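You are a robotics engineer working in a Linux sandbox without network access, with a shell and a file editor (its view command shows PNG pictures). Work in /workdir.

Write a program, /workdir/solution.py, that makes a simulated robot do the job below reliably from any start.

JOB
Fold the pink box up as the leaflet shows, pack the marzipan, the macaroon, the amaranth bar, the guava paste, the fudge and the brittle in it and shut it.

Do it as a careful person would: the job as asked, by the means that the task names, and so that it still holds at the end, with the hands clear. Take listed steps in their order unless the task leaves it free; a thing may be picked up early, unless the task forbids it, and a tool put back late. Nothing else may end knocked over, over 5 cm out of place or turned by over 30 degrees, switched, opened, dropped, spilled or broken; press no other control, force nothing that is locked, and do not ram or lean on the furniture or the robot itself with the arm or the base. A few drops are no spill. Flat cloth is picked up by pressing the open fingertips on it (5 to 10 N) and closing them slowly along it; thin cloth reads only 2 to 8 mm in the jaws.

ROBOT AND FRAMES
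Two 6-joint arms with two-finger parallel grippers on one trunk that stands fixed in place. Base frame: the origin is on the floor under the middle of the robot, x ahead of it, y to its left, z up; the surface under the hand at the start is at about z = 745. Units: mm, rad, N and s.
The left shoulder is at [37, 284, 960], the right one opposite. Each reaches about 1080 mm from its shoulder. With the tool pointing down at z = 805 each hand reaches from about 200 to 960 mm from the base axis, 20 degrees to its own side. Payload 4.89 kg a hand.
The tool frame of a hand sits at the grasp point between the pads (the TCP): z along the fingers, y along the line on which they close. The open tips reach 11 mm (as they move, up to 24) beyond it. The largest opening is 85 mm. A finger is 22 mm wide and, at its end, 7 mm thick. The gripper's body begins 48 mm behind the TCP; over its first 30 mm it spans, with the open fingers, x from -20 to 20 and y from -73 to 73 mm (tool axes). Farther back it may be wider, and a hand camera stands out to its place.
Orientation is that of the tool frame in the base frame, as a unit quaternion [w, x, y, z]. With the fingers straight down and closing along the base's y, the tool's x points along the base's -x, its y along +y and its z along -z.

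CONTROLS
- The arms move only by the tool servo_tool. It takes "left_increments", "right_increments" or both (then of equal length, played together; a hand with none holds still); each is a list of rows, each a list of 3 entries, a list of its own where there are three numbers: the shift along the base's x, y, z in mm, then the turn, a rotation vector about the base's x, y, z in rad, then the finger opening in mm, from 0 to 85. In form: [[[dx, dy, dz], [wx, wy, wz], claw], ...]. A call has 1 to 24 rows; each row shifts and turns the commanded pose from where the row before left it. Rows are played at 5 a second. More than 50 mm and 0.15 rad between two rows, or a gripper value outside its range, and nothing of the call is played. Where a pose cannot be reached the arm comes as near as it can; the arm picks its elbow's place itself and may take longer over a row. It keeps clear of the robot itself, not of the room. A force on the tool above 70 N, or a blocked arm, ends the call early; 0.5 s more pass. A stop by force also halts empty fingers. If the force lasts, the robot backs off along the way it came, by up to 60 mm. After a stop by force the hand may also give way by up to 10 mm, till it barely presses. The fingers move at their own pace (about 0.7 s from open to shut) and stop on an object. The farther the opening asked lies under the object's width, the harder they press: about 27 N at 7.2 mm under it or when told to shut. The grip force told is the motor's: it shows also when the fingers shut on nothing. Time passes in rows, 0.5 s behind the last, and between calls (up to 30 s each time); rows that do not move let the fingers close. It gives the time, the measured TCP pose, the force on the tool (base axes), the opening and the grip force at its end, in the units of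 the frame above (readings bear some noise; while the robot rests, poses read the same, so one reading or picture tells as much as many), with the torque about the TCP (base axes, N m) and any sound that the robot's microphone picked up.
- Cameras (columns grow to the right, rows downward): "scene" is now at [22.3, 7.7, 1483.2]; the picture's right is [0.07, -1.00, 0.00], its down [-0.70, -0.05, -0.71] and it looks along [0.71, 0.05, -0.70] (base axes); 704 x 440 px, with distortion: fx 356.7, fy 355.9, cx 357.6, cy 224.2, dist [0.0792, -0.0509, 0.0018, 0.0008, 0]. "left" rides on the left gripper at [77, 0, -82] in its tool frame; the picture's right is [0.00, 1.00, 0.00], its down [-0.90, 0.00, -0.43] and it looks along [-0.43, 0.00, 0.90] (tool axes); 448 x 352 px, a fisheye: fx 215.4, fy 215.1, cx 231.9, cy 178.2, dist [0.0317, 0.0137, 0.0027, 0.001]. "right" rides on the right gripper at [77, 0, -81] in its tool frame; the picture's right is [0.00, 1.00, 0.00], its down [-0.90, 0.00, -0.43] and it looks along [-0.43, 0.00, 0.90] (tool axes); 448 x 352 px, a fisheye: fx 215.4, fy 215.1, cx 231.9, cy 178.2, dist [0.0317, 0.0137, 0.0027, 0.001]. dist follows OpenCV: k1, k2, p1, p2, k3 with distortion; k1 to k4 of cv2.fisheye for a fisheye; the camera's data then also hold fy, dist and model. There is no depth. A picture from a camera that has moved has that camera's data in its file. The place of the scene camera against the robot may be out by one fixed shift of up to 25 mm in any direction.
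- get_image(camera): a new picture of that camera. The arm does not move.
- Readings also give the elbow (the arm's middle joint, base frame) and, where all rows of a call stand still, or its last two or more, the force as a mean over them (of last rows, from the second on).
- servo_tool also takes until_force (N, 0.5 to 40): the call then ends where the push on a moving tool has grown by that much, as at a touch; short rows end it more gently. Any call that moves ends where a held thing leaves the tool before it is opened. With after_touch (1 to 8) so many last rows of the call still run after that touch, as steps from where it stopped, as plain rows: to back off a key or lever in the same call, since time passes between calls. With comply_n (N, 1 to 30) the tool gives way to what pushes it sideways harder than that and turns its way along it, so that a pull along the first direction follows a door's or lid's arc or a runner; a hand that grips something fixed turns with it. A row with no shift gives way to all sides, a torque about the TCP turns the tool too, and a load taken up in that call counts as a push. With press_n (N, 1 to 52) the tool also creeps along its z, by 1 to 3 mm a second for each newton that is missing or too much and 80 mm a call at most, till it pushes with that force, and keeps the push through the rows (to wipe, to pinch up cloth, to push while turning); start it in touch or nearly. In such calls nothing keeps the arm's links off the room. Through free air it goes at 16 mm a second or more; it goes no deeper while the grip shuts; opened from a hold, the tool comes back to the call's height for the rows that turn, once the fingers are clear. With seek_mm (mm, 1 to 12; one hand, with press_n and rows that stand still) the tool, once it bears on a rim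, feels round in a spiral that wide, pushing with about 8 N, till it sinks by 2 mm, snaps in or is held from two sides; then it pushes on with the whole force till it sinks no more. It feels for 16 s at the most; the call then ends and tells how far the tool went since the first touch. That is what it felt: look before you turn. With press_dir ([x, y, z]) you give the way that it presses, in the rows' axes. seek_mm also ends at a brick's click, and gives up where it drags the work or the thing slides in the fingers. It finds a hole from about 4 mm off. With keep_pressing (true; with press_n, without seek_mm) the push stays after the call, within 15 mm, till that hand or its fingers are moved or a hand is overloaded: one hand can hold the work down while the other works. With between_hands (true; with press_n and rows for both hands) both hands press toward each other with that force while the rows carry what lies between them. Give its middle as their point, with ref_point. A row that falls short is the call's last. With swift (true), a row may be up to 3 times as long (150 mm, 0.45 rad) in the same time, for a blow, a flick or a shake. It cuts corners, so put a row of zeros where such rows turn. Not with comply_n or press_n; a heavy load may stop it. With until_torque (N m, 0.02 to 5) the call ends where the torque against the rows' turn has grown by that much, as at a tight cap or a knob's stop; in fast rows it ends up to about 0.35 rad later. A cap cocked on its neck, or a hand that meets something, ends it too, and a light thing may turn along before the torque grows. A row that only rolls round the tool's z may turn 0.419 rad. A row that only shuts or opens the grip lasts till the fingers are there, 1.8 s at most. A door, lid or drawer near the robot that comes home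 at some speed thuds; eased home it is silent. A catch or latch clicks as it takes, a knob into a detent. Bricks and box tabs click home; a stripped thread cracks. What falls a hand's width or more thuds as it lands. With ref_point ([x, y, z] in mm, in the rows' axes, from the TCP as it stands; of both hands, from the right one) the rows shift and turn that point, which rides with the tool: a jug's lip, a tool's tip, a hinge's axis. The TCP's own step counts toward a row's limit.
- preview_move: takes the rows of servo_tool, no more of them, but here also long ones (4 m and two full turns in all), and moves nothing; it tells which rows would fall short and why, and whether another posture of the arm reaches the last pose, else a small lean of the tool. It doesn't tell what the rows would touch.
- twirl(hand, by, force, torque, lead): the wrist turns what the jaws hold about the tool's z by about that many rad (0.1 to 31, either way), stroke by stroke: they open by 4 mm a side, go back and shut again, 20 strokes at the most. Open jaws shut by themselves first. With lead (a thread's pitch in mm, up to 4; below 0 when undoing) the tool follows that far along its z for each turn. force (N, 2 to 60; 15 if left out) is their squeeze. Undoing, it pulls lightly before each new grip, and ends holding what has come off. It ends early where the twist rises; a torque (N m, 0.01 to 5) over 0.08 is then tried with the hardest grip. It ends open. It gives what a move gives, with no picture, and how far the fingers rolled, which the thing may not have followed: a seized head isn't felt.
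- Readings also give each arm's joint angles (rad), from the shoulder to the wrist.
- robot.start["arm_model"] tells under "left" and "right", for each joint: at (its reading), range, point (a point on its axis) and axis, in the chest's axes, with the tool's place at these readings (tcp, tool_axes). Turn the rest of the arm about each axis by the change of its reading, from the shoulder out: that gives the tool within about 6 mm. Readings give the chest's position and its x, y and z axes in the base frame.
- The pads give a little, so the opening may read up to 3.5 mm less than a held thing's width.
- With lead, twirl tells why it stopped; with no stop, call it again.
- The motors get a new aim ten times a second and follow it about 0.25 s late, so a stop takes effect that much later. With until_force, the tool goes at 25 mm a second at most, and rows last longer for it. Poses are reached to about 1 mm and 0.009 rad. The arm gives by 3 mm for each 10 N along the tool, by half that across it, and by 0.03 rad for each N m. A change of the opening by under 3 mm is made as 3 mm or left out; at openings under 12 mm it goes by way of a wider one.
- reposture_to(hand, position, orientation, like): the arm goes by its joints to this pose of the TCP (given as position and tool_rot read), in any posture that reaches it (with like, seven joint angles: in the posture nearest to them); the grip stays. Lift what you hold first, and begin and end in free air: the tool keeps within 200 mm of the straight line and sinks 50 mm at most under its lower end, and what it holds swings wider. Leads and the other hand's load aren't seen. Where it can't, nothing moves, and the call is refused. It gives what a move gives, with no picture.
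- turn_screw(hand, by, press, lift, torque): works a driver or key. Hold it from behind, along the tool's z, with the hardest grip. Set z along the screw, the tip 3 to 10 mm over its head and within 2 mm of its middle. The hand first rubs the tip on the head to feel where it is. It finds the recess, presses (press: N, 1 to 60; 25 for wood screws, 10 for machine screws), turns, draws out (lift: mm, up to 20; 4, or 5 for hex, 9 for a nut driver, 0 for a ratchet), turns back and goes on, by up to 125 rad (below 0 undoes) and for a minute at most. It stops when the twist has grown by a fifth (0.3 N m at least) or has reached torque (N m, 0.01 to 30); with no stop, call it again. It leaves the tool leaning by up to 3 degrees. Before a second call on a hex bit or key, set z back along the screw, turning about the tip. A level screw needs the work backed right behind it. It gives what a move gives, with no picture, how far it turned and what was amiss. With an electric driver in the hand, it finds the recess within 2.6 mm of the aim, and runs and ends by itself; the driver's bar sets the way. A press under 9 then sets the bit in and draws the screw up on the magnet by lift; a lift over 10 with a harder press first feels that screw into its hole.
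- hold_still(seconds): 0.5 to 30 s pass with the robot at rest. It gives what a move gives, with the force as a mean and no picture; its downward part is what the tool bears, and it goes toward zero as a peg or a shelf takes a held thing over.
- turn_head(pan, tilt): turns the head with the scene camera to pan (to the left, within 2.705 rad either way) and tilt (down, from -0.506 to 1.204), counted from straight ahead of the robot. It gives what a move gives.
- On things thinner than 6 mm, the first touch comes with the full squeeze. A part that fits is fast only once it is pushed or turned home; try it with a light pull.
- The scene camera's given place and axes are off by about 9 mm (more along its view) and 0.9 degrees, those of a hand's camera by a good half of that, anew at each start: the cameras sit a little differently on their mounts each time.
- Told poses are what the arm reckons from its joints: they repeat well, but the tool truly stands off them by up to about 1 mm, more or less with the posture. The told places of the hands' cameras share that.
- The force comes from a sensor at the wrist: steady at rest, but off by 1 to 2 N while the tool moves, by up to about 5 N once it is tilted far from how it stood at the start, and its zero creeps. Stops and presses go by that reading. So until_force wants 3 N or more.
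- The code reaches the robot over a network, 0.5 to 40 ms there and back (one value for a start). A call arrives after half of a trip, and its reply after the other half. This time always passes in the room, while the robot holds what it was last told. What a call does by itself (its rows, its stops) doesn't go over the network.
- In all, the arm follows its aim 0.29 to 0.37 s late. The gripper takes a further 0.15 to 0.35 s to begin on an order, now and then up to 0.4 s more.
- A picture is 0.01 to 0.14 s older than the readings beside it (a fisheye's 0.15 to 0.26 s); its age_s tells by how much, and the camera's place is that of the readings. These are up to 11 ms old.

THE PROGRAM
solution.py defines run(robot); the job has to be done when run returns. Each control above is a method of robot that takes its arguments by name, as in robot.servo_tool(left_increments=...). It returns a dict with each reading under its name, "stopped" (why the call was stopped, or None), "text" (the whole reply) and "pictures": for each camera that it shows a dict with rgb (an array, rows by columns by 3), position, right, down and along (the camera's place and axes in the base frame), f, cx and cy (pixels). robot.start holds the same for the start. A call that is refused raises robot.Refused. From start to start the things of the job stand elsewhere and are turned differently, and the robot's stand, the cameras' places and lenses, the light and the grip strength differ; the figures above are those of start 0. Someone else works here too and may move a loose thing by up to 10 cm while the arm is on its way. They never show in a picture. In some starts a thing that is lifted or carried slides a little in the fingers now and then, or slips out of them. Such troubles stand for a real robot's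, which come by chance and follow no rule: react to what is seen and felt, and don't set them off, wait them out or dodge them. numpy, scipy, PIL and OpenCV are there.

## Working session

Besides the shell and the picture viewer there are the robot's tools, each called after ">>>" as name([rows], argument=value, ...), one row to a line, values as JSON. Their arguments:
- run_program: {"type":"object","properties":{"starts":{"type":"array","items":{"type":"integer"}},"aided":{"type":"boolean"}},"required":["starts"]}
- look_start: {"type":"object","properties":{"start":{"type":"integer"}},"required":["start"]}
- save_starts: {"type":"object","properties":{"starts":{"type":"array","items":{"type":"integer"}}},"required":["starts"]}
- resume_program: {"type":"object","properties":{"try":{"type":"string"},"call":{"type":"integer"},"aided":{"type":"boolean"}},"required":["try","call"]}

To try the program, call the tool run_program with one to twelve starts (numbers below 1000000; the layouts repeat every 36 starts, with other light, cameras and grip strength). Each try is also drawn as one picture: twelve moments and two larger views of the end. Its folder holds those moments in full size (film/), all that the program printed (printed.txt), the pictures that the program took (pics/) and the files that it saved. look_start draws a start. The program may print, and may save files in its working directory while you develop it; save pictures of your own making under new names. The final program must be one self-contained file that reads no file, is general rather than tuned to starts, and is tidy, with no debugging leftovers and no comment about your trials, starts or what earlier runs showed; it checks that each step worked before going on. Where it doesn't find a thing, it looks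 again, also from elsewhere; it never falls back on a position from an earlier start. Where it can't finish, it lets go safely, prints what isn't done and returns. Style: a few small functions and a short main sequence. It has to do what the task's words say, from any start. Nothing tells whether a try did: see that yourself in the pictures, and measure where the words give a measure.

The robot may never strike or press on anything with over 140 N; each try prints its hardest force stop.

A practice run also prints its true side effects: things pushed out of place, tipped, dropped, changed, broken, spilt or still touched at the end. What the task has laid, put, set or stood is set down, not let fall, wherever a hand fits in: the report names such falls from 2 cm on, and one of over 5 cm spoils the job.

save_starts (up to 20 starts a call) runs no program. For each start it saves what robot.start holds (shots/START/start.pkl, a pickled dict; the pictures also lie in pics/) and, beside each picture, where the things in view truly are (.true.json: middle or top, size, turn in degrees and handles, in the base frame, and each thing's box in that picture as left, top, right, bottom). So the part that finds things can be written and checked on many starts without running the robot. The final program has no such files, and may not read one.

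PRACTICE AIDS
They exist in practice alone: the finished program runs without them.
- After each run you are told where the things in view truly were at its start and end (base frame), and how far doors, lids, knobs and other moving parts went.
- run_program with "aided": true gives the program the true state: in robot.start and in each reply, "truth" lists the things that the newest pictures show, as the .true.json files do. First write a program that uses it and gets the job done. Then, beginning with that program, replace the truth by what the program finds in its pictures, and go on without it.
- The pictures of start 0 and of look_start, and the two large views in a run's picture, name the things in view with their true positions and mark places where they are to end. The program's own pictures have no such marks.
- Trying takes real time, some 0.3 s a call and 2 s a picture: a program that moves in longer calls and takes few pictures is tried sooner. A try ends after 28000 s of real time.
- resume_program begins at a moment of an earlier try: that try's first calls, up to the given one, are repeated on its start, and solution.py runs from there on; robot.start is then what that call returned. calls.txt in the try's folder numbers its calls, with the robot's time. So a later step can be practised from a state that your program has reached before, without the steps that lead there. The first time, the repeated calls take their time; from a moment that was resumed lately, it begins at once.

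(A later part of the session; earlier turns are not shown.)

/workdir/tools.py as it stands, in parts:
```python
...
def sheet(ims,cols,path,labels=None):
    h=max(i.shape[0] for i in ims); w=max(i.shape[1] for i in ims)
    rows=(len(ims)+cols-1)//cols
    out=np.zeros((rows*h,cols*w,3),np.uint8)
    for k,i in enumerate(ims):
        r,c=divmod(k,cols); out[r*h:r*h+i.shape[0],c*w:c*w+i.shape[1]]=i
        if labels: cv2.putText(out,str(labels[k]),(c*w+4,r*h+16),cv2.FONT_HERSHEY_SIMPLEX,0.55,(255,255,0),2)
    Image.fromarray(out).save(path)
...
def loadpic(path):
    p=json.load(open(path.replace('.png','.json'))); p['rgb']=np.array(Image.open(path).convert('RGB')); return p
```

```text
truly, at the start (base frame, mm): pink box middle [779.0, 206.0, 746.0], turned -3.0 degrees; marzipan middle [780.0, -182.0, 762.0], turned 174.0 degrees; pink box inside top [779.0, 208.0, 748.0], turned -3.0 degrees; macaroon middle [792.0, -111.0, 764.0], turned 167.0 degrees; amaranth bar middle [703.0, -168.0, 763.0], turned 176.0 degrees; guava paste middle [715.0, -97.0, 763.0], turned 174.0 degrees; fudge middle [626.0, -154.0, 763.0], turned 167.0 degrees; brittle middle [639.0, -83.0, 762.0], turned 176.0 degrees; pink box left side middle [663.0, 212.0, 746.0], turned to 0.0 degrees (shut 90.0, open 0.0); pink box left front ear middle [657.0, 90.0, 746.0], turned to -0.0 degrees (shut 90.0, open 0.0); pink box front wall middle [773.0, 85.0, 746.0], turned to -0.0 degrees (shut 90.0, open 0.0); pink box left back ear middle [669.0, 333.0, 746.0], turned to 0.0 degrees (shut 90.0, open 0.0); pink box wall top middle [772.0, 56.0, 746.0], turned to -0.0 degrees (shut 90.0, open 0.0); pink box back wall middle [785.0, 328.0, 746.0], turned to -0.0 degrees (shut 90.0, open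 0.0); pink box inner wall middle [770.0, 29.0, 746.0], turned to 0.0 degrees (shut 90.0, open 0.0); pink box right side middle [896.0, 201.0, 746.0], turned to 0.0 degrees (shut 90.0, open 0.0)
truly, at the end (base frame, mm): pink box middle [710.0, 175.0, 746.0], turned 18.0 degrees; pink box wall top middle [738.0, 86.0, 796.0], turned to 91.9 degrees (shut 90.0, open 0.0); pink box front wall middle [739.0, 83.0, 772.0], turned to 89.4 degrees (shut 90.0, open 0.0); pink box lid flap middle [736.0, 94.0, 779.0], turned to 87.8 degrees (shut 90.0, open 0.0); pink box inner wall middle [737.0, 90.0, 772.0], turned to 87.3 degrees (shut 90.0, open 0.0); sweets board middle [709.0, -133.0, 749.0], turned 80.0 degrees; pink box lid middle [707.0, 182.0, 798.0], turned to 91.7 degrees (shut 90.0, open 0.0); pink box left lid wing middle [627.0, 152.0, 778.0], turned to 95.5 degrees (shut 90.0, open 0.0); pink box left side middle [622.0, 147.0, 772.0], turned to 90.0 degrees (shut 90.0, open 0.0); pink box right side middle [797.0, 203.0, 772.0], turned to 89.4 degrees (shut 90.0, open 0.0); pink box back wall middle [680.0, 268.0, 772.0], turned to 87.4 degrees (shut 90.0, open 0.0); teal t-shirt middle [976.0, -362.0, 781.0], its own corners (two of the hem, then the upper outer ends) [[981.0, -441.0, 750.0], [972.0, -369.0, 750.0], [1074.0, -313.0, 750.0], [899.0, -417.0, 750.0]], the middle of its top edge [999.0, -278.0, 754.0], 21% lying open; washing tray middle [985.0, -365.0, 775.0], turned 0.0 degrees
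truly, parts that move: pink box left side turns from 90 (shut) to 0 (open) degrees: 0 at the start, 0 to 136.4 on the way, 90 at the end; pink box left front ear turns from 90 (shut) to 0 (open) degrees: -0 at the start, -3.9 to 160.2 on the way, 89.6 at the end; pink box front wall turns from 90 (shut) to 0 (open) degrees: -0 at the start, -0 to 91.4 on the way, 89.4 at the end; pink box left back ear turns from 90 (shut) to 0 (open) degrees: 0 at the start, -3.9 to 158.9 on the way, 87.5 at the end; pink box wall top turns from 90 (shut) to 0 (open) degrees: -0 at the start, -0.2 to 97.4 on the way, 91.9 at the end; pink box back wall turns from 90 (shut) to 0 (open) degrees: -0 at the start, -0.1 to 87.4 on the way, 87.4 at the end; pink box inner wall turns from 90 (shut) to 0 (open) degrees: 0 at the start, 0 to 109.5 on the way, 87.3 at the end; pink box right side turns from 90 (shut) to 0 (open) degrees: 0 at the start, 0 to 136.5 on the way, 89.4 at the end
The box is folded, packed and shut.

start 521: the program ran to its end; ended at 675 s after 379 calls; force stops 0; side effects: none; picture: runs/046_start521/film.png
truly, at the start (base frame, mm): pink box middle [739.0, 234.0, 746.0], turned 5.0 degrees; marzipan middle [780.0, -165.0, 762.0], turned 10.0 degrees; pink box inside top [739.0, 236.0, 748.0], turned 5.0 degrees; macaroon middle [787.0, -237.0, 764.0], turned 3.0 degrees; amaranth bar middle [857.0, -157.0, 763.0], turned 12.0 degrees; guava paste middle [865.0, -229.0, 763.0], turned 10.0 degrees; fudge middle [935.0, -149.0, 763.0], turned 3.0 degrees; brittle middle [942.0, -221.0, 762.0], turned 12.0 degrees; pink box left side middle [623.0, 224.0, 746.0], turned to 0.0 degrees (shut 90.0, open 0.0); pink box left back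 ear middle [613.0, 345.0, 746.0], turned to 0.0 degrees (shut 90.0, open 0.0); pink box left front ear middle [633.0, 102.0, 746.0], turned to -0.0 degrees (shut 90.0, open 0.0); pink box back wall middle [729.0, 355.0, 746.0], turned to -0.0 degrees (shut 90.0, open 0.0); pink box front wall middle [749.0, 113.0, 746.0], turned to -0.0 degrees (shut 90.0, open 0.0); pink box wall top middle [751.0, 84.0, 746.0], turned to -0.0 degrees (shut 90.0, open 0.0); pink box left lid wing middle [613.0, 466.0, 746.0], turned to 0.0 degrees (shut 90.0, open 0.0); pink box inner wall middle [754.0, 57.0, 746.0], turned to -0.0 degrees (shut 90.0, open 0.0)
truly, at the end (base frame, mm): pink box middle [704.0, 173.0, 746.0], turned 17.0 degrees; pink box wall top middle [732.0, 84.0, 796.0], turned to 92.4 degrees (shut 90.0, open 0.0); pink box front wall middle [733.0, 80.0, 772.0], turned to 89.4 degrees (shut 90.0, open 0.0); pink box lid flap middle [730.0, 92.0, 779.0], turned to 88.0 degrees (shut 90.0, open 0.0); pink box inner wall middle [731.0, 87.0, 772.0], turned to 86.8 degrees (shut 90.0, open 0.0); pink box lid middle [702.0, 180.0, 798.0], turned to 91.5 degrees (shut 90.0, open 0.0); pink box left lid wing middle [621.0, 151.0, 779.0], turned to 93.9 degrees (shut 90.0, open 0.0); pink box left side middle [617.0, 146.0, 772.0], turned to 89.6 degrees (shut 90.0, open 0.0); sweets board middle [861.0, -193.0, 749.0], turned -84.0 degrees; pink box right side middle [792.0, 200.0, 772.0], turned to 89.5 degrees (shut 90.0, open 0.0); pink box back wall middle [675.0, 266.0, 772.0], turned to 87.4 degrees (shut 90.0, open 0.0); box leaflet middle [1088.0, 136.0, 878.0], turned -100.0 degrees
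truly, parts that move: pink box left side turns from 90 (shut) to 0 (open) degrees: 0 at the start, 0 to 136.9 on the way, 89.6 at the end; pink box left back ear turns from 90 (shut) to 0 (open) degrees: 0 at the start, -4.8 to 159.1 on the way, 84.5 at the end; pink box left front ear turns from 90 (shut) to 0 (open) degrees: -0 at the start, -4.8 to 158.3 on the way, 89.6 at the end; pink box back wall turns from 90 (shut) to 0 (open) degrees: -0 at the start, -0.1 to 87.4 on the way, 87.4 at the end; pink box front wall turns from 90 (shut) to 0 (open) degrees: -0 at the start, -0 to 91.6 on the way, 89.4 at the end; pink box wall top turns from 90 (shut) to 0 (open) degrees: -0 at the start, -0.2 to 94.6 on the way, 92.4 at the end; pink box left lid wing turns from 90 (shut) to 0 (open) degrees: 0 at the start, 0 to 166.2 on the way, 93.9 at the end; pink box inner wall turns from 90 (shut) to 0 (open) degrees: -0 at the start, -0 to 110.4 on the way, 86.8 at the end
The box is folded, packed and shut.

start 524: the program ran to its end; ended at 590 s after 323 calls; force stops 0; side effects: none; picture: runs/046_start524/film.png
truly, at the start (base frame, mm): pink box middle [846.0, 344.0, 746.0], turned -17.0 degrees; marzipan middle [651.0, -12.0, 762.0], turned 22.0 degrees; pink box inside top [846.0, 345.0, 748.0], turned -17.0 degrees; macaroon middle [673.0, -80.0, 764.0], turned 15.0 degrees; amaranth bar middle [725.0, 13.0, 763.0], turned 24.0 degrees; guava paste middle [747.0, -55.0, 763.0], turned 22.0 degrees; fudge middle [799.0, 38.0, 763.0], turned 15.0 degrees; brittle middle [821.0, -30.0, 762.0], turned 24.0 degrees; pink box left front ear middle [699.0, 261.0, 746.0], turned to -0.0 degrees (shut 90.0, open 0.0); pink box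 left side middle [734.0, 378.0, 746.0], turned to 0.0 degrees (shut 90.0, open 0.0); pink box left back ear middle [770.0, 494.0, 746.0], turned to 0.0 degrees (shut 90.0, open 0.0); sweets board middle [736.0, -21.0, 749.0], turned -72.0 degrees; pink box front wall middle [810.0, 227.0, 746.0], turned to -0.0 degrees (shut 90.0, open 0.0); pink box wall top middle [802.0, 200.0, 746.0], turned to -0.0 degrees (shut 90.0, open 0.0); pink box inner wall middle [794.0, 173.0, 746.0], turned to 0.0 degrees (shut 90.0, open 0.0)
truly, at the end (base frame, mm): pink box middle [708.0, 221.0, 746.0], turned 18.0 degrees; pink box wall top middle [737.0, 132.0, 796.0], turned to 93.6 degrees (shut 90.0, open 0.0); sweets board middle [736.0, -21.0, 749.0], turned -72.0 degrees; pink box front wall middle [738.0, 129.0, 772.0], turned to 89.4 degrees (shut 90.0, open 0.0); pink box lid flap middle [734.0, 140.0, 779.0], turned to 87.8 degrees (shut 90.0, open 0.0); pink box inner wall middle [736.0, 136.0, 771.0], turned to 85.6 degrees (shut 90.0, open 0.0); pink box lid middle [706.0, 228.0, 798.0], turned to 91.7 degrees (shut 90.0, open 0.0); pink box left lid wing middle [626.0, 198.0, 778.0], turned to 96.1 degrees (shut 90.0, open 0.0); pink box left side middle [621.0, 193.0, 772.0], turned to 89.6 degrees (shut 90.0, open 0.0); pink box right side middle [795.0, 249.0, 772.0], turned to 89.6 degrees (shut 90.0, open 0.0); pink box back wall middle [678.0, 314.0, 772.0], turned to 87.4 degrees (shut 90.0, open 0.0); teal t-shirt middle [976.0, -262.0, 781.0], its own corners (two of the hem, then the upper outer ends) [[981.0, -341.0, 750.0], [972.0, -269.0, 750.0], [1074.0, -213.0, 750.0], [899.0, -317.0, 750.0]], the middle of its top edge [999.0, -178.0, 754.0],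 21% lying open; washing tray middle [985.0, -265.0, 775.0], turned 0.0 degrees; box leaflet middle [1120.0, 224.0, 878.0], turned -103.0 degrees
truly, parts that move: pink box left front ear turns from 90 (shut) to 0 (open) degrees: -0 at the start, -8 to 159.2 on the way, 89.6 at the end; pink box left side turns from 90 (shut) to 0 (open) degrees: 0 at the start, 0 to 138.5 on the way, 89.6 at the end; pink box left back ear turns from 90 (shut) to 0 (open) degrees: 0 at the start, -8 to 160.4 on the way, 85.1 at the end; pink box front wall turns from 90 (shut) to 0 (open) degrees: -0 at the start, -0 to 91.4 on the way, 89.4 at the end; pink box wall top turns from 90 (shut) to 0 (open) degrees: -0 at the start, -0.1 to 97.8 on the way, 93.6 at the end; pink box inner wall turns from 90 (shut) to 0 (open) degrees: 0 at the start, 0 to 110.1 on the way, 85.6 at the end; pink box right front ear turns from 90 (shut) to 0 (open) degrees: -0 at the start, -7.2 to 158.3 on the way, 89.6 at the end; pink box right side turns from 90 (shut) to 0 (open) degrees: 0 at the start, 0 to 138 on the way, 89.6 at the end
The box is folded, packed and shut.

start 527: the program ran to its end; ended at 633 s after 337 calls; force stops 0; side effects: none; picture: runs/046_start527/film.png
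truly, at the start (base frame, mm): pink box middle [792.0, 276.0, 746.0], turned 33.0 degrees; marzipan middle [840.0, -96.0, 762.0], turned -167.0 degrees; pink box inside top [791.0, 278.0, 748.0], turned 33.0 degrees; macaroon middle [829.0, -25.0, 764.0], turned -174.0 degrees; amaranth bar middle [763.0, -108.0, 763.0], turned -165.0 degrees; guava paste middle [752.0, -37.0, 763.0], turned -167.0 degrees; fudge middle [686.0, -120.0, 763.0], turned -174.0 degrees; brittle middle [675.0, -49.0, 762.0], turned -165.0 degrees; pink box left back ear middle [629.0, 316.0, 746.0], turned to 0.0 degrees (shut 90.0, open 0.0); pink box left side middle [694.0, 213.0, 746.0], turned to 0.0 degrees (shut 90.0, open 0.0); pink box left lid wing middle [572.0, 422.0, 746.0], turned to 0.0 degrees (shut 90.0, open 0.0); pink box back wall middle [727.0, 379.0, 746.0], turned to -0.0 degrees (shut 90.0, open 0.0); pink box left front ear middle [760.0, 110.0, 746.0], turned to -0.0 degrees (shut 90.0, open 0.0); pink box lid middle [664.0, 477.0, 746.0], turned to -0.0 degrees (shut 90.0, open 0.0); pink box front wall middle [858.0, 174.0, 746.0], turned to -0.0 degrees (shut 90.0, open 0.0); pink box right back ear middle [825.0, 441.0, 746.0], turned to 0.0 degrees (shut 90.0, open 0.0)
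truly, at the end (base frame, mm): pink box middle [707.0, 175.0, 746.0], turned 18.0 degrees; pink box wall top middle [735.0, 86.0, 796.0], turned to 92.6 degrees (shut 90.0, open 0.0); sweets board middle [757.0, -73.0, 749.0], turned 99.0 degrees; pink box front wall middle [736.0, 83.0, 772.0], turned to 89.4 degrees (shut 90.0, open 0.0); pink box lid flap middle [733.0, 94.0, 778.0], turned to 87.7 degrees (shut 90.0, open 0.0); pink box inner wall middle [734.0, 90.0, 772.0], turned to 86.6 degrees (shut 90.0, open 0.0); pink box lid middle [705.0, 182.0, 798.0], turned to 91.9 degrees (shut 90.0, open 0.0); pink box left lid wing middle [625.0, 153.0, 778.0], turned to 96.4 degrees (shut 90.0, open 0.0); pink box left side middle [620.0, 147.0, 772.0], turned to 89.5 degrees (shut 90.0, open 0.0); pink box right side middle [794.0, 203.0, 772.0], turned to 89.5 degrees (shut 90.0, open 0.0); pink box back wall middle [677.0, 268.0, 772.0], turned to 87.4 degrees (shut 90.0, open 0.0); teal t-shirt middle [976.0, -312.0, 781.0], its own corners (two of the hem, then the upper outer ends) [[981.0, -391.0, 750.0], [972.0, -319.0, 750.0], [1074.0, -263.0, 750.0], [899.0, -367.0, 750.0]], the middle of its top edge [999.0, -228.0, 754.0], 21% lying open; washing tray middle [985.0, -315.0, 775.0], turned 0.0 degrees
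truly, parts that move: pink box left back ear turns from 90 (shut) to 0 (open) degrees: 0 at the start, -4.9 to 159 on the way, 84.3 at the end; pink box left side turns from 90 (shut) to 0 (open) degrees: 0 at the start, -0.1 to 137 on the way, 89.5 at the end; pink box left lid wing turns from 90 (shut) to 0 (open) degrees: 0 at the start, 0 to 168.8 on the way, 96.4 at the end; pink box back wall turns from 90 (shut) to 0 (open) degrees: -0 at the start, -0.2 to 87.4 on the way, 87.4 at the end; pink box left front ear turns from 90 (shut) to 0 (open) degrees: -0 at the start, -4.9 to 159.3 on the way, 89.6 at the end; pink box lid turns from 90 (shut) to 0 (open) degrees: -0 at the start, -0.7 to 91.9 on the way, 91.9 at the end; pink box front wall turns from 90 (shut) to 0 (open) degrees: -0 at the start, -0.1 to 91.5 on the way, 89.4 at the end; pink box right back ear turns from 90 (shut) to 0 (open) degrees: 0 at the start, -5.4 to 163.5 on the way, 85.3 at the end
The box is folded, packed and shut.

start 530: the program ran to its end; ended at 631 s after 337 calls; force stops 0; side effects: none; picture: runs/046_start530/film.png
truly, at the start (base frame, mm): pink box middle [856.0, 157.0, 746.0], turned 24.0 degrees; marzipan middle [767.0, -123.0, 762.0], turned 4.0 degrees; pink box inside top [856.0, 159.0, 748.0], turned 24.0 degrees; macaroon middle [767.0, -195.0, 764.0], turned -3.0 degrees; amaranth bar middle [845.0, -122.0, 763.0], turned 6.0 degrees; guava paste middle [845.0, -194.0, 763.0], turned 4.0 degrees; fudge middle [923.0, -122.0, 763.0], turned -3.0 degrees; brittle middle [923.0, -194.0, 762.0], turned 6.0 degrees; pink box left back ear middle [701.0, 222.0, 746.0], turned to 0.0 degrees (shut 90.0, open 0.0); pink box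 left side middle [749.0, 110.0, 746.0], turned to 0.0 degrees (shut 90.0, open 0.0); pink box left lid wing middle [662.0, 336.0, 746.0], turned to 0.0 degrees (shut 90.0, open 0.0); pink box back wall middle [808.0, 269.0, 746.0], turned to -0.0 degrees (shut 90.0, open 0.0); pink box lid middle [761.0, 376.0, 746.0], turned to 0.0 degrees (shut 90.0, open 0.0); pink box left front ear middle [799.0, -2.0, 746.0], turned to -0.0 degrees (shut 90.0, open 0.0); sweets board middle [845.0, -158.0, 749.0], turned -90.0 degrees; pink box lid flap middle [716.0, 478.0, 746.0], turned to 0.0 degrees (shut 90.0, open 0.0)
truly, at the end (base frame, mm): pink box middle [746.0, 171.0, 746.0], turned 23.0 degrees; pink box wall top middle [783.0, 85.0, 796.0], turned to 94.3 degrees (shut 90.0, open 0.0); pink box front wall middle [784.0, 82.0, 772.0], turned to 89.5 degrees (shut 90.0, open 0.0); pink box lid flap middle [780.0, 93.0, 779.0], turned to 87.9 degrees (shut 90.0, open 0.0); pink box inner wall middle [781.0, 89.0, 771.0], turned to 84.8 degrees (shut 90.0, open 0.0); sweets board middle [845.0, -158.0, 749.0], turned -90.0 degrees; pink box lid middle [743.0, 178.0, 798.0], turned to 91.6 degrees (shut 90.0, open 0.0); pink box left lid wing middle [665.0, 140.0, 779.0], turned to 92.3 degrees (shut 90.0, open 0.0); pink box left side middle [662.0, 135.0, 772.0], turned to 89.7 degrees (shut 90.0, open 0.0); pink box right side middle [830.0, 208.0, 772.0], turned to 89.7 degrees (shut 90.0, open 0.0); pink box back wall middle [707.0, 261.0, 772.0], turned to 87.4 degrees (shut 90.0, open 0.0); box leaflet middle [1186.0, 78.0, 878.0], turned -97.0 degrees
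truly, parts that move: pink box left back ear turns from 90 (shut) to 0 (open) degrees: 0 at the start, -5.1 to 164.9 on the way, 87.8 at the end; pink box left side turns from 90 (shut) to 0 (open) degrees: 0 at the start, -3.2 to 137 on the way, 89.7 at the end; pink box left lid wing turns from 90 (shut) to 0 (open) degrees: 0 at the start, 0 to 162.7 on the way, 92.3 at the end; pink box back wall turns from 90 (shut) to 0 (open) degrees: -0 at the start, -2.8 to 87.4 on the way, 87.4 at the end; pink box lid turns from 90 (shut) to 0 (open) degrees: 0 at the start, -0.6 to 91.8 on the way, 91.6 at the end; pink box left front ear turns from 90 (shut) to 0 (open) degrees: -0 at the start, -5.1 to 160 on the way, 89.6 at the end; pink box lid flap turns from 90 (shut) to 0 (open) degrees: 0 at the start, 0 to 146.1 on the way, 87.9 at the end; pink box right back ear turns from 90 (shut) to 0 (open) degrees: 0 at the start, -4.5 to 163 on the way, 85.4 at the end
The box is folded, packed and shut.

start 533: the program ran to its end; ended at 671 s after 377 calls; force stops 0; side effects: none; picture: runs/046_start533/film.png
truly, at the start (base frame, mm): pink box middle [861.0, 243.0, 746.0], turned 6.0 degrees; marzipan middle [754.0, -282.0, 762.0], turned 120.0 degrees; pink box inside top [861.0, 244.0, 748.0], turned 6.0 degrees; macaroon middle [819.0, -251.0, 764.0], turned 113.0 degrees; amaranth bar middle [721.0, -212.0, 763.0], turned 122.0 degrees; guava paste middle [785.0, -180.0, 763.0], turned 120.0 degrees; fudge middle [687.0, -141.0, 763.0], turned 113.0 degrees; brittle middle [752.0, -110.0, 762.0], turned 122.0 degrees; pink box left side middle [745.0, 231.0, 746.0], turned to 0.0 degrees (shut 90.0, open 0.0); pink box left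 front ear middle [757.0, 109.0, 746.0], turned to -0.0 degrees (shut 90.0, open 0.0); sweets board middle [753.0, -196.0, 749.0], turned 26.0 degrees; pink box left back ear middle [733.0, 352.0, 746.0], turned to 0.0 degrees (shut 90.0, open 0.0); pink box front wall middle [873.0, 122.0, 746.0], turned to -0.0 degrees (shut 90.0, open 0.0); pink box wall top middle [876.0, 93.0, 746.0], turned to -0.0 degrees (shut 90.0, open 0.0); pink box inner wall middle [878.0, 66.0, 746.0], turned to 0.0 degrees (shut 90.0, open 0.0); pink box back wall middle [849.0, 364.0, 746.0], turned to -0.0 degrees (shut 90.0, open 0.0)
truly, at the end (base frame, mm): pink box middle [748.0, 175.0, 746.0], turned 23.0 degrees; pink box wall top middle [784.0, 89.0, 796.0], turned to 92.6 degrees (shut 90.0, open 0.0); pink box front wall middle [786.0, 86.0, 772.0], turned to 89.4 degrees (shut 90.0, open 0.0); pink box lid flap middle [781.0, 97.0, 779.0], turned to 87.9 degrees (shut 90.0, open 0.0); pink box inner wall middle [783.0, 93.0, 772.0], turned to 86.5 degrees (shut 90.0, open 0.0); pink box lid middle [745.0, 182.0, 798.0], turned to 91.6 degrees (shut 90.0, open 0.0); sweets board middle [753.0, -196.0, 749.0], turned 26.0 degrees; pink box left lid wing middle [668.0, 146.0, 778.0], turned to 96.5 degrees (shut 90.0, open 0.0); pink box left side middle [663.0, 140.0, 772.0], turned to 89.5 degrees (shut 90.0, open 0.0); pink box right side middle [832.0, 211.0, 772.0], turned to 89.5 degrees (shut 90.0, open 0.0); pink box back wall middle [710.0, 265.0, 772.0], turned to 87.4 degrees (shut 90.0, open 0.0); box leaflet middle [1194.0, 88.0, 878.0], turned -79.0 degrees; teal t-shirt middle [1026.0, -362.0, 781.0], its own corners (two of the hem, then the upper outer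 ends) [[1031.0, -441.0, 750.0], [1022.0, -369.0, 750.0], [1124.0, -313.0, 750.0], [949.0, -417.0, 750.0]], the middle of its top edge [1049.0, -278.0, 754.0], 21% lying open; washing tray middle [1035.0, -365.0, 775.0], turned 0.0 degrees
truly, parts that move: pink box left side turns from 90 (shut) to 0 (open) degrees: 0 at the start, 0 to 136.6 on the way, 89.5 at the end; pink box left front ear turns from 90 (shut) to 0 (open) degrees: -0 at the start, -4.3 to 158.4 on the way, 89.6 at the end; pink box left back ear turns from 90 (shut) to 0 (open) degrees: 0 at the start, -4.3 to 160.8 on the way, 86.7 at the end; pink box front wall turns from 90 (shut) to 0 (open) degrees: -0 at the start, -0 to 91.3 on the way, 89.4 at the end; pink box wall top turns from 90 (shut) to 0 (open) degrees: -0 at the start, -0.2 to 96 on the way, 92.6 at the end; pink box inner wall turns from 90 (shut) to 0 (open) degrees: 0 at the start, 0 to 109.9 on the way, 86.5 at the end; pink box back wall turns from 90 (shut) to 0 (open) degrees: -0 at the start, -0.2 to 87.4 on the way, 87.4 at the end; pink box right back ear turns from 90 (shut) to 0 (open) degrees: 0 at the start, -4.8 to 162.6 on the way, 85.6 at the end
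The box is folded, packed and shut.
```

```bash
cd /workdir; cmp solution.py final_046.py && echo same; ls runs | tail -14; cat s20.py; ls runs/046_start506; ls runs/046_start506/pics | tail -30
```

```text
same
044_start9
045_start43
046_start500
046_start503
046_start506
046_start509
046_start512
046_start515
046_start518
046_start521
046_start524
046_start527
046_start530
046_start533
import sys,glob,numpy as np
from tools import *
run=sys.argv[1]; n=int(sys.argv[2]); k=int(sys.argv[3]) if len(sys.argv)>3 else 12
F=[f for f in sorted(glob.glob(f'runs/{run}/pics/*.png')) if 'scene' not in f and int(f.split('/')[-1][:3])>=n][:k]
sheet([loadpic(f)['rgb'] for f in F],4,'/tmp/a.png',[f.split('/')[-1] for f in F])
calls.txt
film
film.png
pics
printed.txt
solution.py
400_right.json
400_right.png
402_right.json
402_right.png
404_right.json
404_right.png
406_right.json
406_right.png
409_right.json
409_right.png
411_right.json
411_right.png
428_right.json
428_right.png
430_right.json
430_right.png
432_right.json
432_right.png
445_right.json
445_right.png
447_right.json
447_right.png
449_right.json
449_right.png
462_right.json
462_right.png
475_right.json
475_right.png
476_left.json
476_left.png
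```

View /workdir/runs/046_start506/film.png

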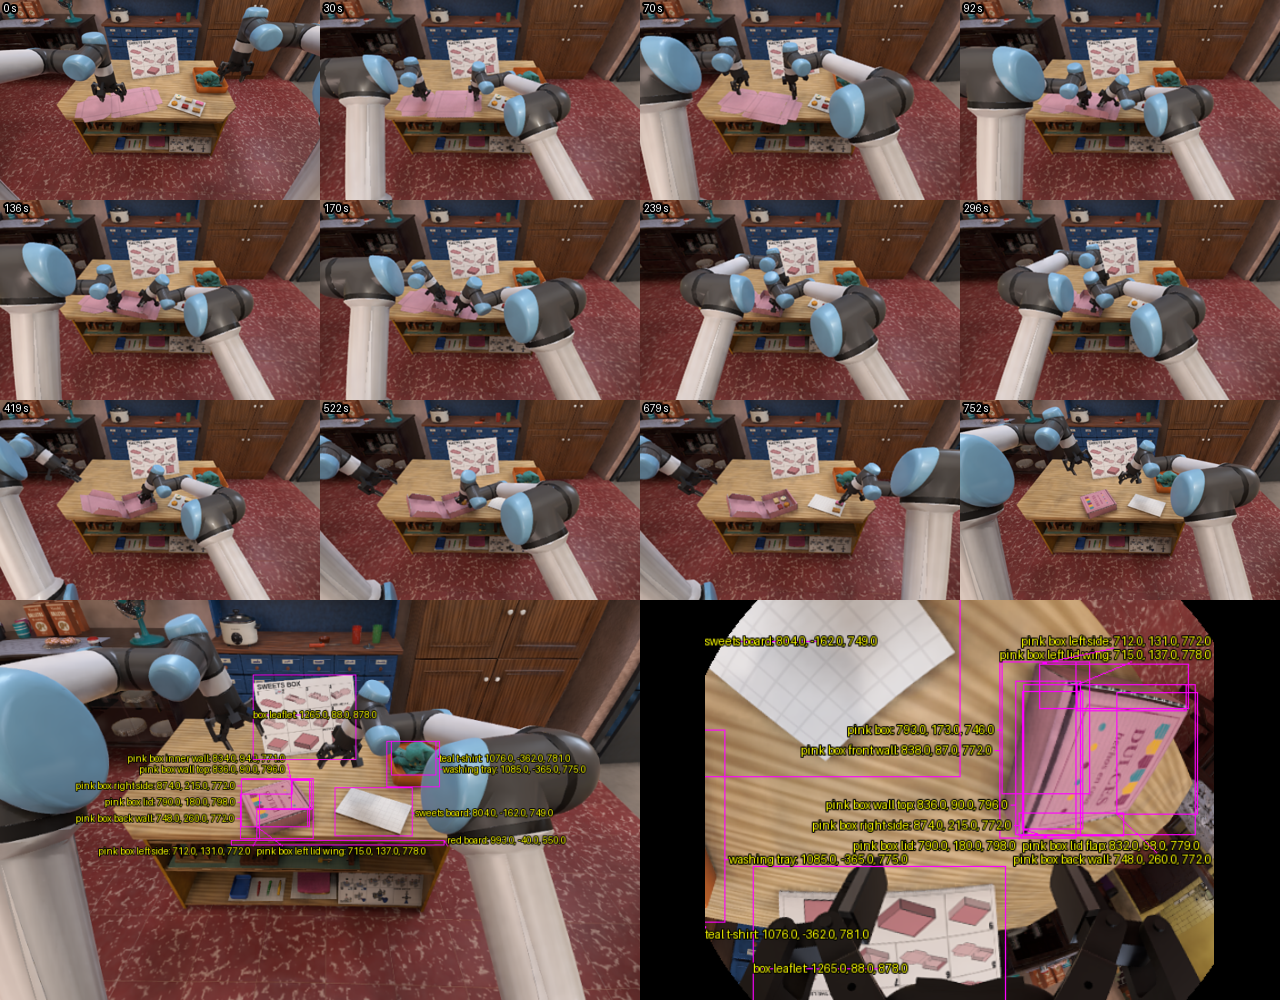

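```bash
cd /workdir; for d in runs/046_*; do echo $d $(wc -l < $d/calls.txt) $(ls $d/pics/*.png | wc -l); cat $d/printed.txt; done; tail -60 runs/046_start506/calls.txt | cut -c1-200; sed -n '/^def pack/,$p' solution.py
```

```text
runs/046_start500 378 75
The box is folded, packed and shut.
runs/046_start503 349 62
The box is folded, packed and shut.
runs/046_start506 426 80
The box is folded, packed and shut.
runs/046_start509 338 62
The box is folded, packed and shut.
runs/046_start512 352 71
The box is folded, packed and shut.
runs/046_start515 367 76
The box is folded, packed and shut.
runs/046_start518 316 62
The box is folded, packed and shut.
runs/046_start521 379 80
The box is folded, packed and shut.
runs/046_start524 323 60
The box is folded, packed and shut.
runs/046_start527 337 64
The box is folded, packed and shut.
runs/046_start530 337 68
The box is folded, packed and shut.
runs/046_start533 377 73
The box is folded, packed and shut.
367 652.0 s servo_tool
368 653.3 s servo_tool
369 654.6 s servo_tool
370 655.9 s servo_tool
371 657.0 s servo_tool
372 659.2 s servo_tool
373 660.5 s servo_tool
374 662.0 s servo_tool
375 664.6 s servo_tool
376 667.5 s servo_tool
377 668.8 s servo_tool
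378 670.7 s servo_tool
379 672.0 s servo_tool
380 672.0 s get_image
381 675.4 s servo_tool
382 675.4 s get_image
383 677.0 s servo_tool
384 677.0 s get_image
385 678.6 s servo_tool
386 680.6 s servo_tool
387 682.6 s servo_tool
388 683.7 s servo_tool
389 686.0 s servo_tool
390 687.3 s servo_tool
391 688.8 s servo_tool
392 691.4 s servo_tool
393 693.2 s servo_tool
394 695.3 s servo_tool
395 697.3 s servo_tool
396 697.3 s get_image
397 700.5 s servo_tool
398 700.5 s get_image
399 702.1 s servo_tool
400 702.1 s get_image
401 703.6 s servo_tool
402 705.6 s servo_tool
403 707.6 s servo_tool
404 708.7 s servo_tool
405 710.6 s servo_tool
406 711.9 s servo_tool
407 713.4 s servo_tool
408 716.0 s servo_tool
409 717.3 s servo_tool
410 719.4 s servo_tool
411 721.4 s servo_tool
412 721.4 s get_image
413 724.0 s servo_tool
414 730.5 s servo_tool
415 732.2 s servo_tool
416 733.9 s servo_tool
417 735.5 s servo_tool
418 737.2 s servo_tool
419 738.1 s servo_tool
420 740.4 s servo_tool
421 744.9 s hold_still
422 747.0 s servo_tool
423 749.5 s servo_tool
424 751.8 s servo_tool
425 751.8 s get_image
426 751.8 s get_image
def pack(arms, eyes):
    eyes.check(OVER_BOX)
    for name in PACKING:
        for misses in range(7):
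            hang = pick(arms, eyes, name, misses)
            eyes.unpacked[name] = looks_after_fall(name)
            if hang is not None and put(arms, eyes, name, hang):
                break
            arms.let_go(RIGHT, 130)
            eyes.check(OVER_BOX)
        else:
            raise Failed(f"the {name} does not stay in the fingers")
        del eyes.unpacked[name]
        eyes.check(OVER_BOX)


def swing_lid(arms):
    """Swings the lid shut with one closed hand while the other stops the box and tucks the flap in."""
    def behind_lid(angle, clear=0):
        hinge, along, normal = lid_frame(angle)
        clear += np.interp(angle, [28, 55], [12, 5])
        return hinge + along * 150 - normal * clear, rx(np.interp(angle, [28, 90, 165], [-68, -55, -25])) @ DOWN, 0

    def poke(y, z):
        return vec(-20, y, z), rx(55) @ ry(-15) @ DOWN, 0

    stop = rx(30) @ ry(-25) @ DOWN
    arms.go(RIGHT, (vec(-20, -135, 110), stop, 0), STAY, STAY, *[(vec(-20, y, 25), stop, 0) for y in (-125, -104)])
    arms.go(LEFT, *[(vec(0, y, z), behind_lid(28)[1], 0) for y, z in ((400, 290), (400, 220), (380, 90))],
            *[behind_lid(a) for a in (*np.linspace(28, 90, 8), *range(100, 161, 10), 164)], STAY)
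    arms.go(RIGHT, (vec(-20, -125, 30), stop, 0), poke(-125, 69))
    arms.go(RIGHT, poke(-78, 69), STAY, step=12)
    arms.move({LEFT: [behind_lid(167), behind_lid(170), STAY], RIGHT: [poke(-78, 66), poke(-82, 63), STAY]}, step=5)
    arms.go(RIGHT, poke(-125, 69))
    arms.go(LEFT, behind_lid(175), behind_lid(180), behind_lid(180, -8), STAY, until_force=15)
    arms.wait(4)
    arms.go(LEFT, behind_lid(180, 20), step=4)
    arms.go(LEFT, behind_lid(180, 110), step=10)


def shut(arms, eyes):
    spots = {RIGHT: (vec(-30, -190, 150), ry(-20) @ rx(15) @ DOWN, 85), LEFT: (vec(0, 60, 290), rx(-15) @ DOWN, 85)}
    attempt(arms, eyes, spots, {"back": 90, "lid": 91}, swing_lid, halfway={"back": 50, "lid": 54})


# ---------------------------------------------------------------- the job

STEPS = {
    "laying the blank at the table's edge": place_blank,
    "folding the sides": fold_sides,
    "folding the ears": fold_ears,
    "folding the front wall": fold_front,
    "folding the back wall": fold_back,
    "folding the wings and the flap": fold_flaps,
    "packing the sweets": pack,
    "shutting the lid": shut,
}


def give_up(arms):
    """Sets down what is held, and lifts both hands clear."""
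    for hand in HANDS:
        with suppress(Failed, arms.robot.Refused):
            arms.settle(hand)
            if hand == RIGHT and arms.holds_sweet():
                arms.shift(hand, -UP * arms.height(hand), until_force=4)
            arms.let_go(hand, 170)


def run(robot):
    arms = Arms(robot)
    eyes = Eyes(arms)
    for count, step in enumerate(STEPS.values()):
        try:
            step(arms, eyes)
        except (Failed, robot.Refused) as why:
            give_up(arms)
            print(f"Not done ({why}):", ", ".join(list(STEPS)[count:]))
            return
    print("The box is folded, packed and shut.")
```

```bash
cd /workdir; cat > s40.py <<'E'
import glob
from tools import *
ims=[];names=[];ends=[]
for d in sorted(glob.glob('runs/046_*')):
    F=[f for f in sorted(glob.glob(d+'/pics/*.png')) if 'scene' not in f]
    ims.append(loadpic(F[-3])['rgb']); names.append(d[-3:]+' '+F[-3].split('/')[-1])
    ends.append(loadpic(F[-2])['rgb'])
sheet(ims,4,'/tmp/a.png',names)
sheet(ends,4,'/tmp/b.png',names)
E
python s40.py; sed -n '/^def pick/,/^def pack/p' solution.py
```

```text
def pick(arms, eyes, name, misses):
    """Lifts a sweet. Returns how far it will hang under the fingertips in the box, or None if it isn't held."""
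    squeeze, *_, tilt = PACKING[name]
    point, yaw, look, _ = sighting = eyes.sweet(name, lost=misses > 0)
    way_out = blocked(eyes, sighting)
    if way_out:
        pull_clear(arms, sighting, squeeze, *way_out)
        return None
    if yaw is None:                     # off the board, the fingers had best close along its edge
        best = heading(point[:2] - SHOULDER[RIGHT]) if point[2] else 90
        yaw = max(best + vec(0, 20, -20, 40, -40, 60, -60, 80, -80),
                  key=lambda each: min(FINGER_ROOM + 3, *eyes.room(point, each, look.width)))
    turn = grasp_turn(point, yaw)
    sink = point[2] if misses > 1 else 0        # it may hang over the board's edge
    low = take(arms, point, turn, look.width, squeeze, sink)
    arms.go(RIGHT, *[(point + UP * z, turn, None, tip(look.width)) for z in (25, 36 + low)], step=20)
    pitch = np.degrees(np.arcsin(abs(turn[2, 0]))) - PACK_LEAN
    return low + look.length / 2 * abs(sin(pitch)) + look.width / 2 * sin(tilt) if arms.holds_sweet() else None


def put(arms, eyes, name, hang):
    """Carries the held sweet low over the front wall and sets it down; tells whether it came into the box."""
    _, x, entry, y, tilt = PACKING[name]
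    start, width = eyes.in_box(eyes.sweets[name].point), eyes.sweets[name].look.width

    def way(*points):
        return [(vec(*point) + UP * hang, rx(tilt) @ ry(-PACK_LEAN) @ DOWN, None, tip(width)) for point in points]

    arms.set_frame(eyes.place)
    if start[1] > -160:                 # it lay beside the box
        arms.shift(RIGHT, -EY * (160 + start[1]))
    arms.go(RIGHT, *way((x, -165, 46)))
    if not arms.holds_sweet():
        return False
    arms.go(RIGHT, *way((x, -135, 66), (x, -55, 66)))
    if not arms.holds_sweet():          # it fell on one side of the wall or the other
        arms.let_go(RIGHT, 130)
        return not eyes.hunt(name, eyes.before_box())
    arms.go(RIGHT, *way((x, entry, 50), (x, entry, 36)))
    if arms.go(RIGHT, *way(*[(x, entry, z) for z in (13, 10, 7, 5, 3)]), STAY, until_force=4):
        hang = arms.height(RIGHT) - 3
    if y != entry:                      # a finger shoves the sweet before it to the front wall
        arms.go(RIGHT, *way((x, entry, 7), (x, y, 7), (x, y, 5), (x, y, 3.5)), STAY, until_force=6)
    arms.grip(RIGHT, width + 7)
    arms.go(RIGHT, *way((x, y, 40)), (*OVER_BOX[RIGHT][:2], None, tip(width)), step=25)
    return True


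def pack(arms, eyes):
```

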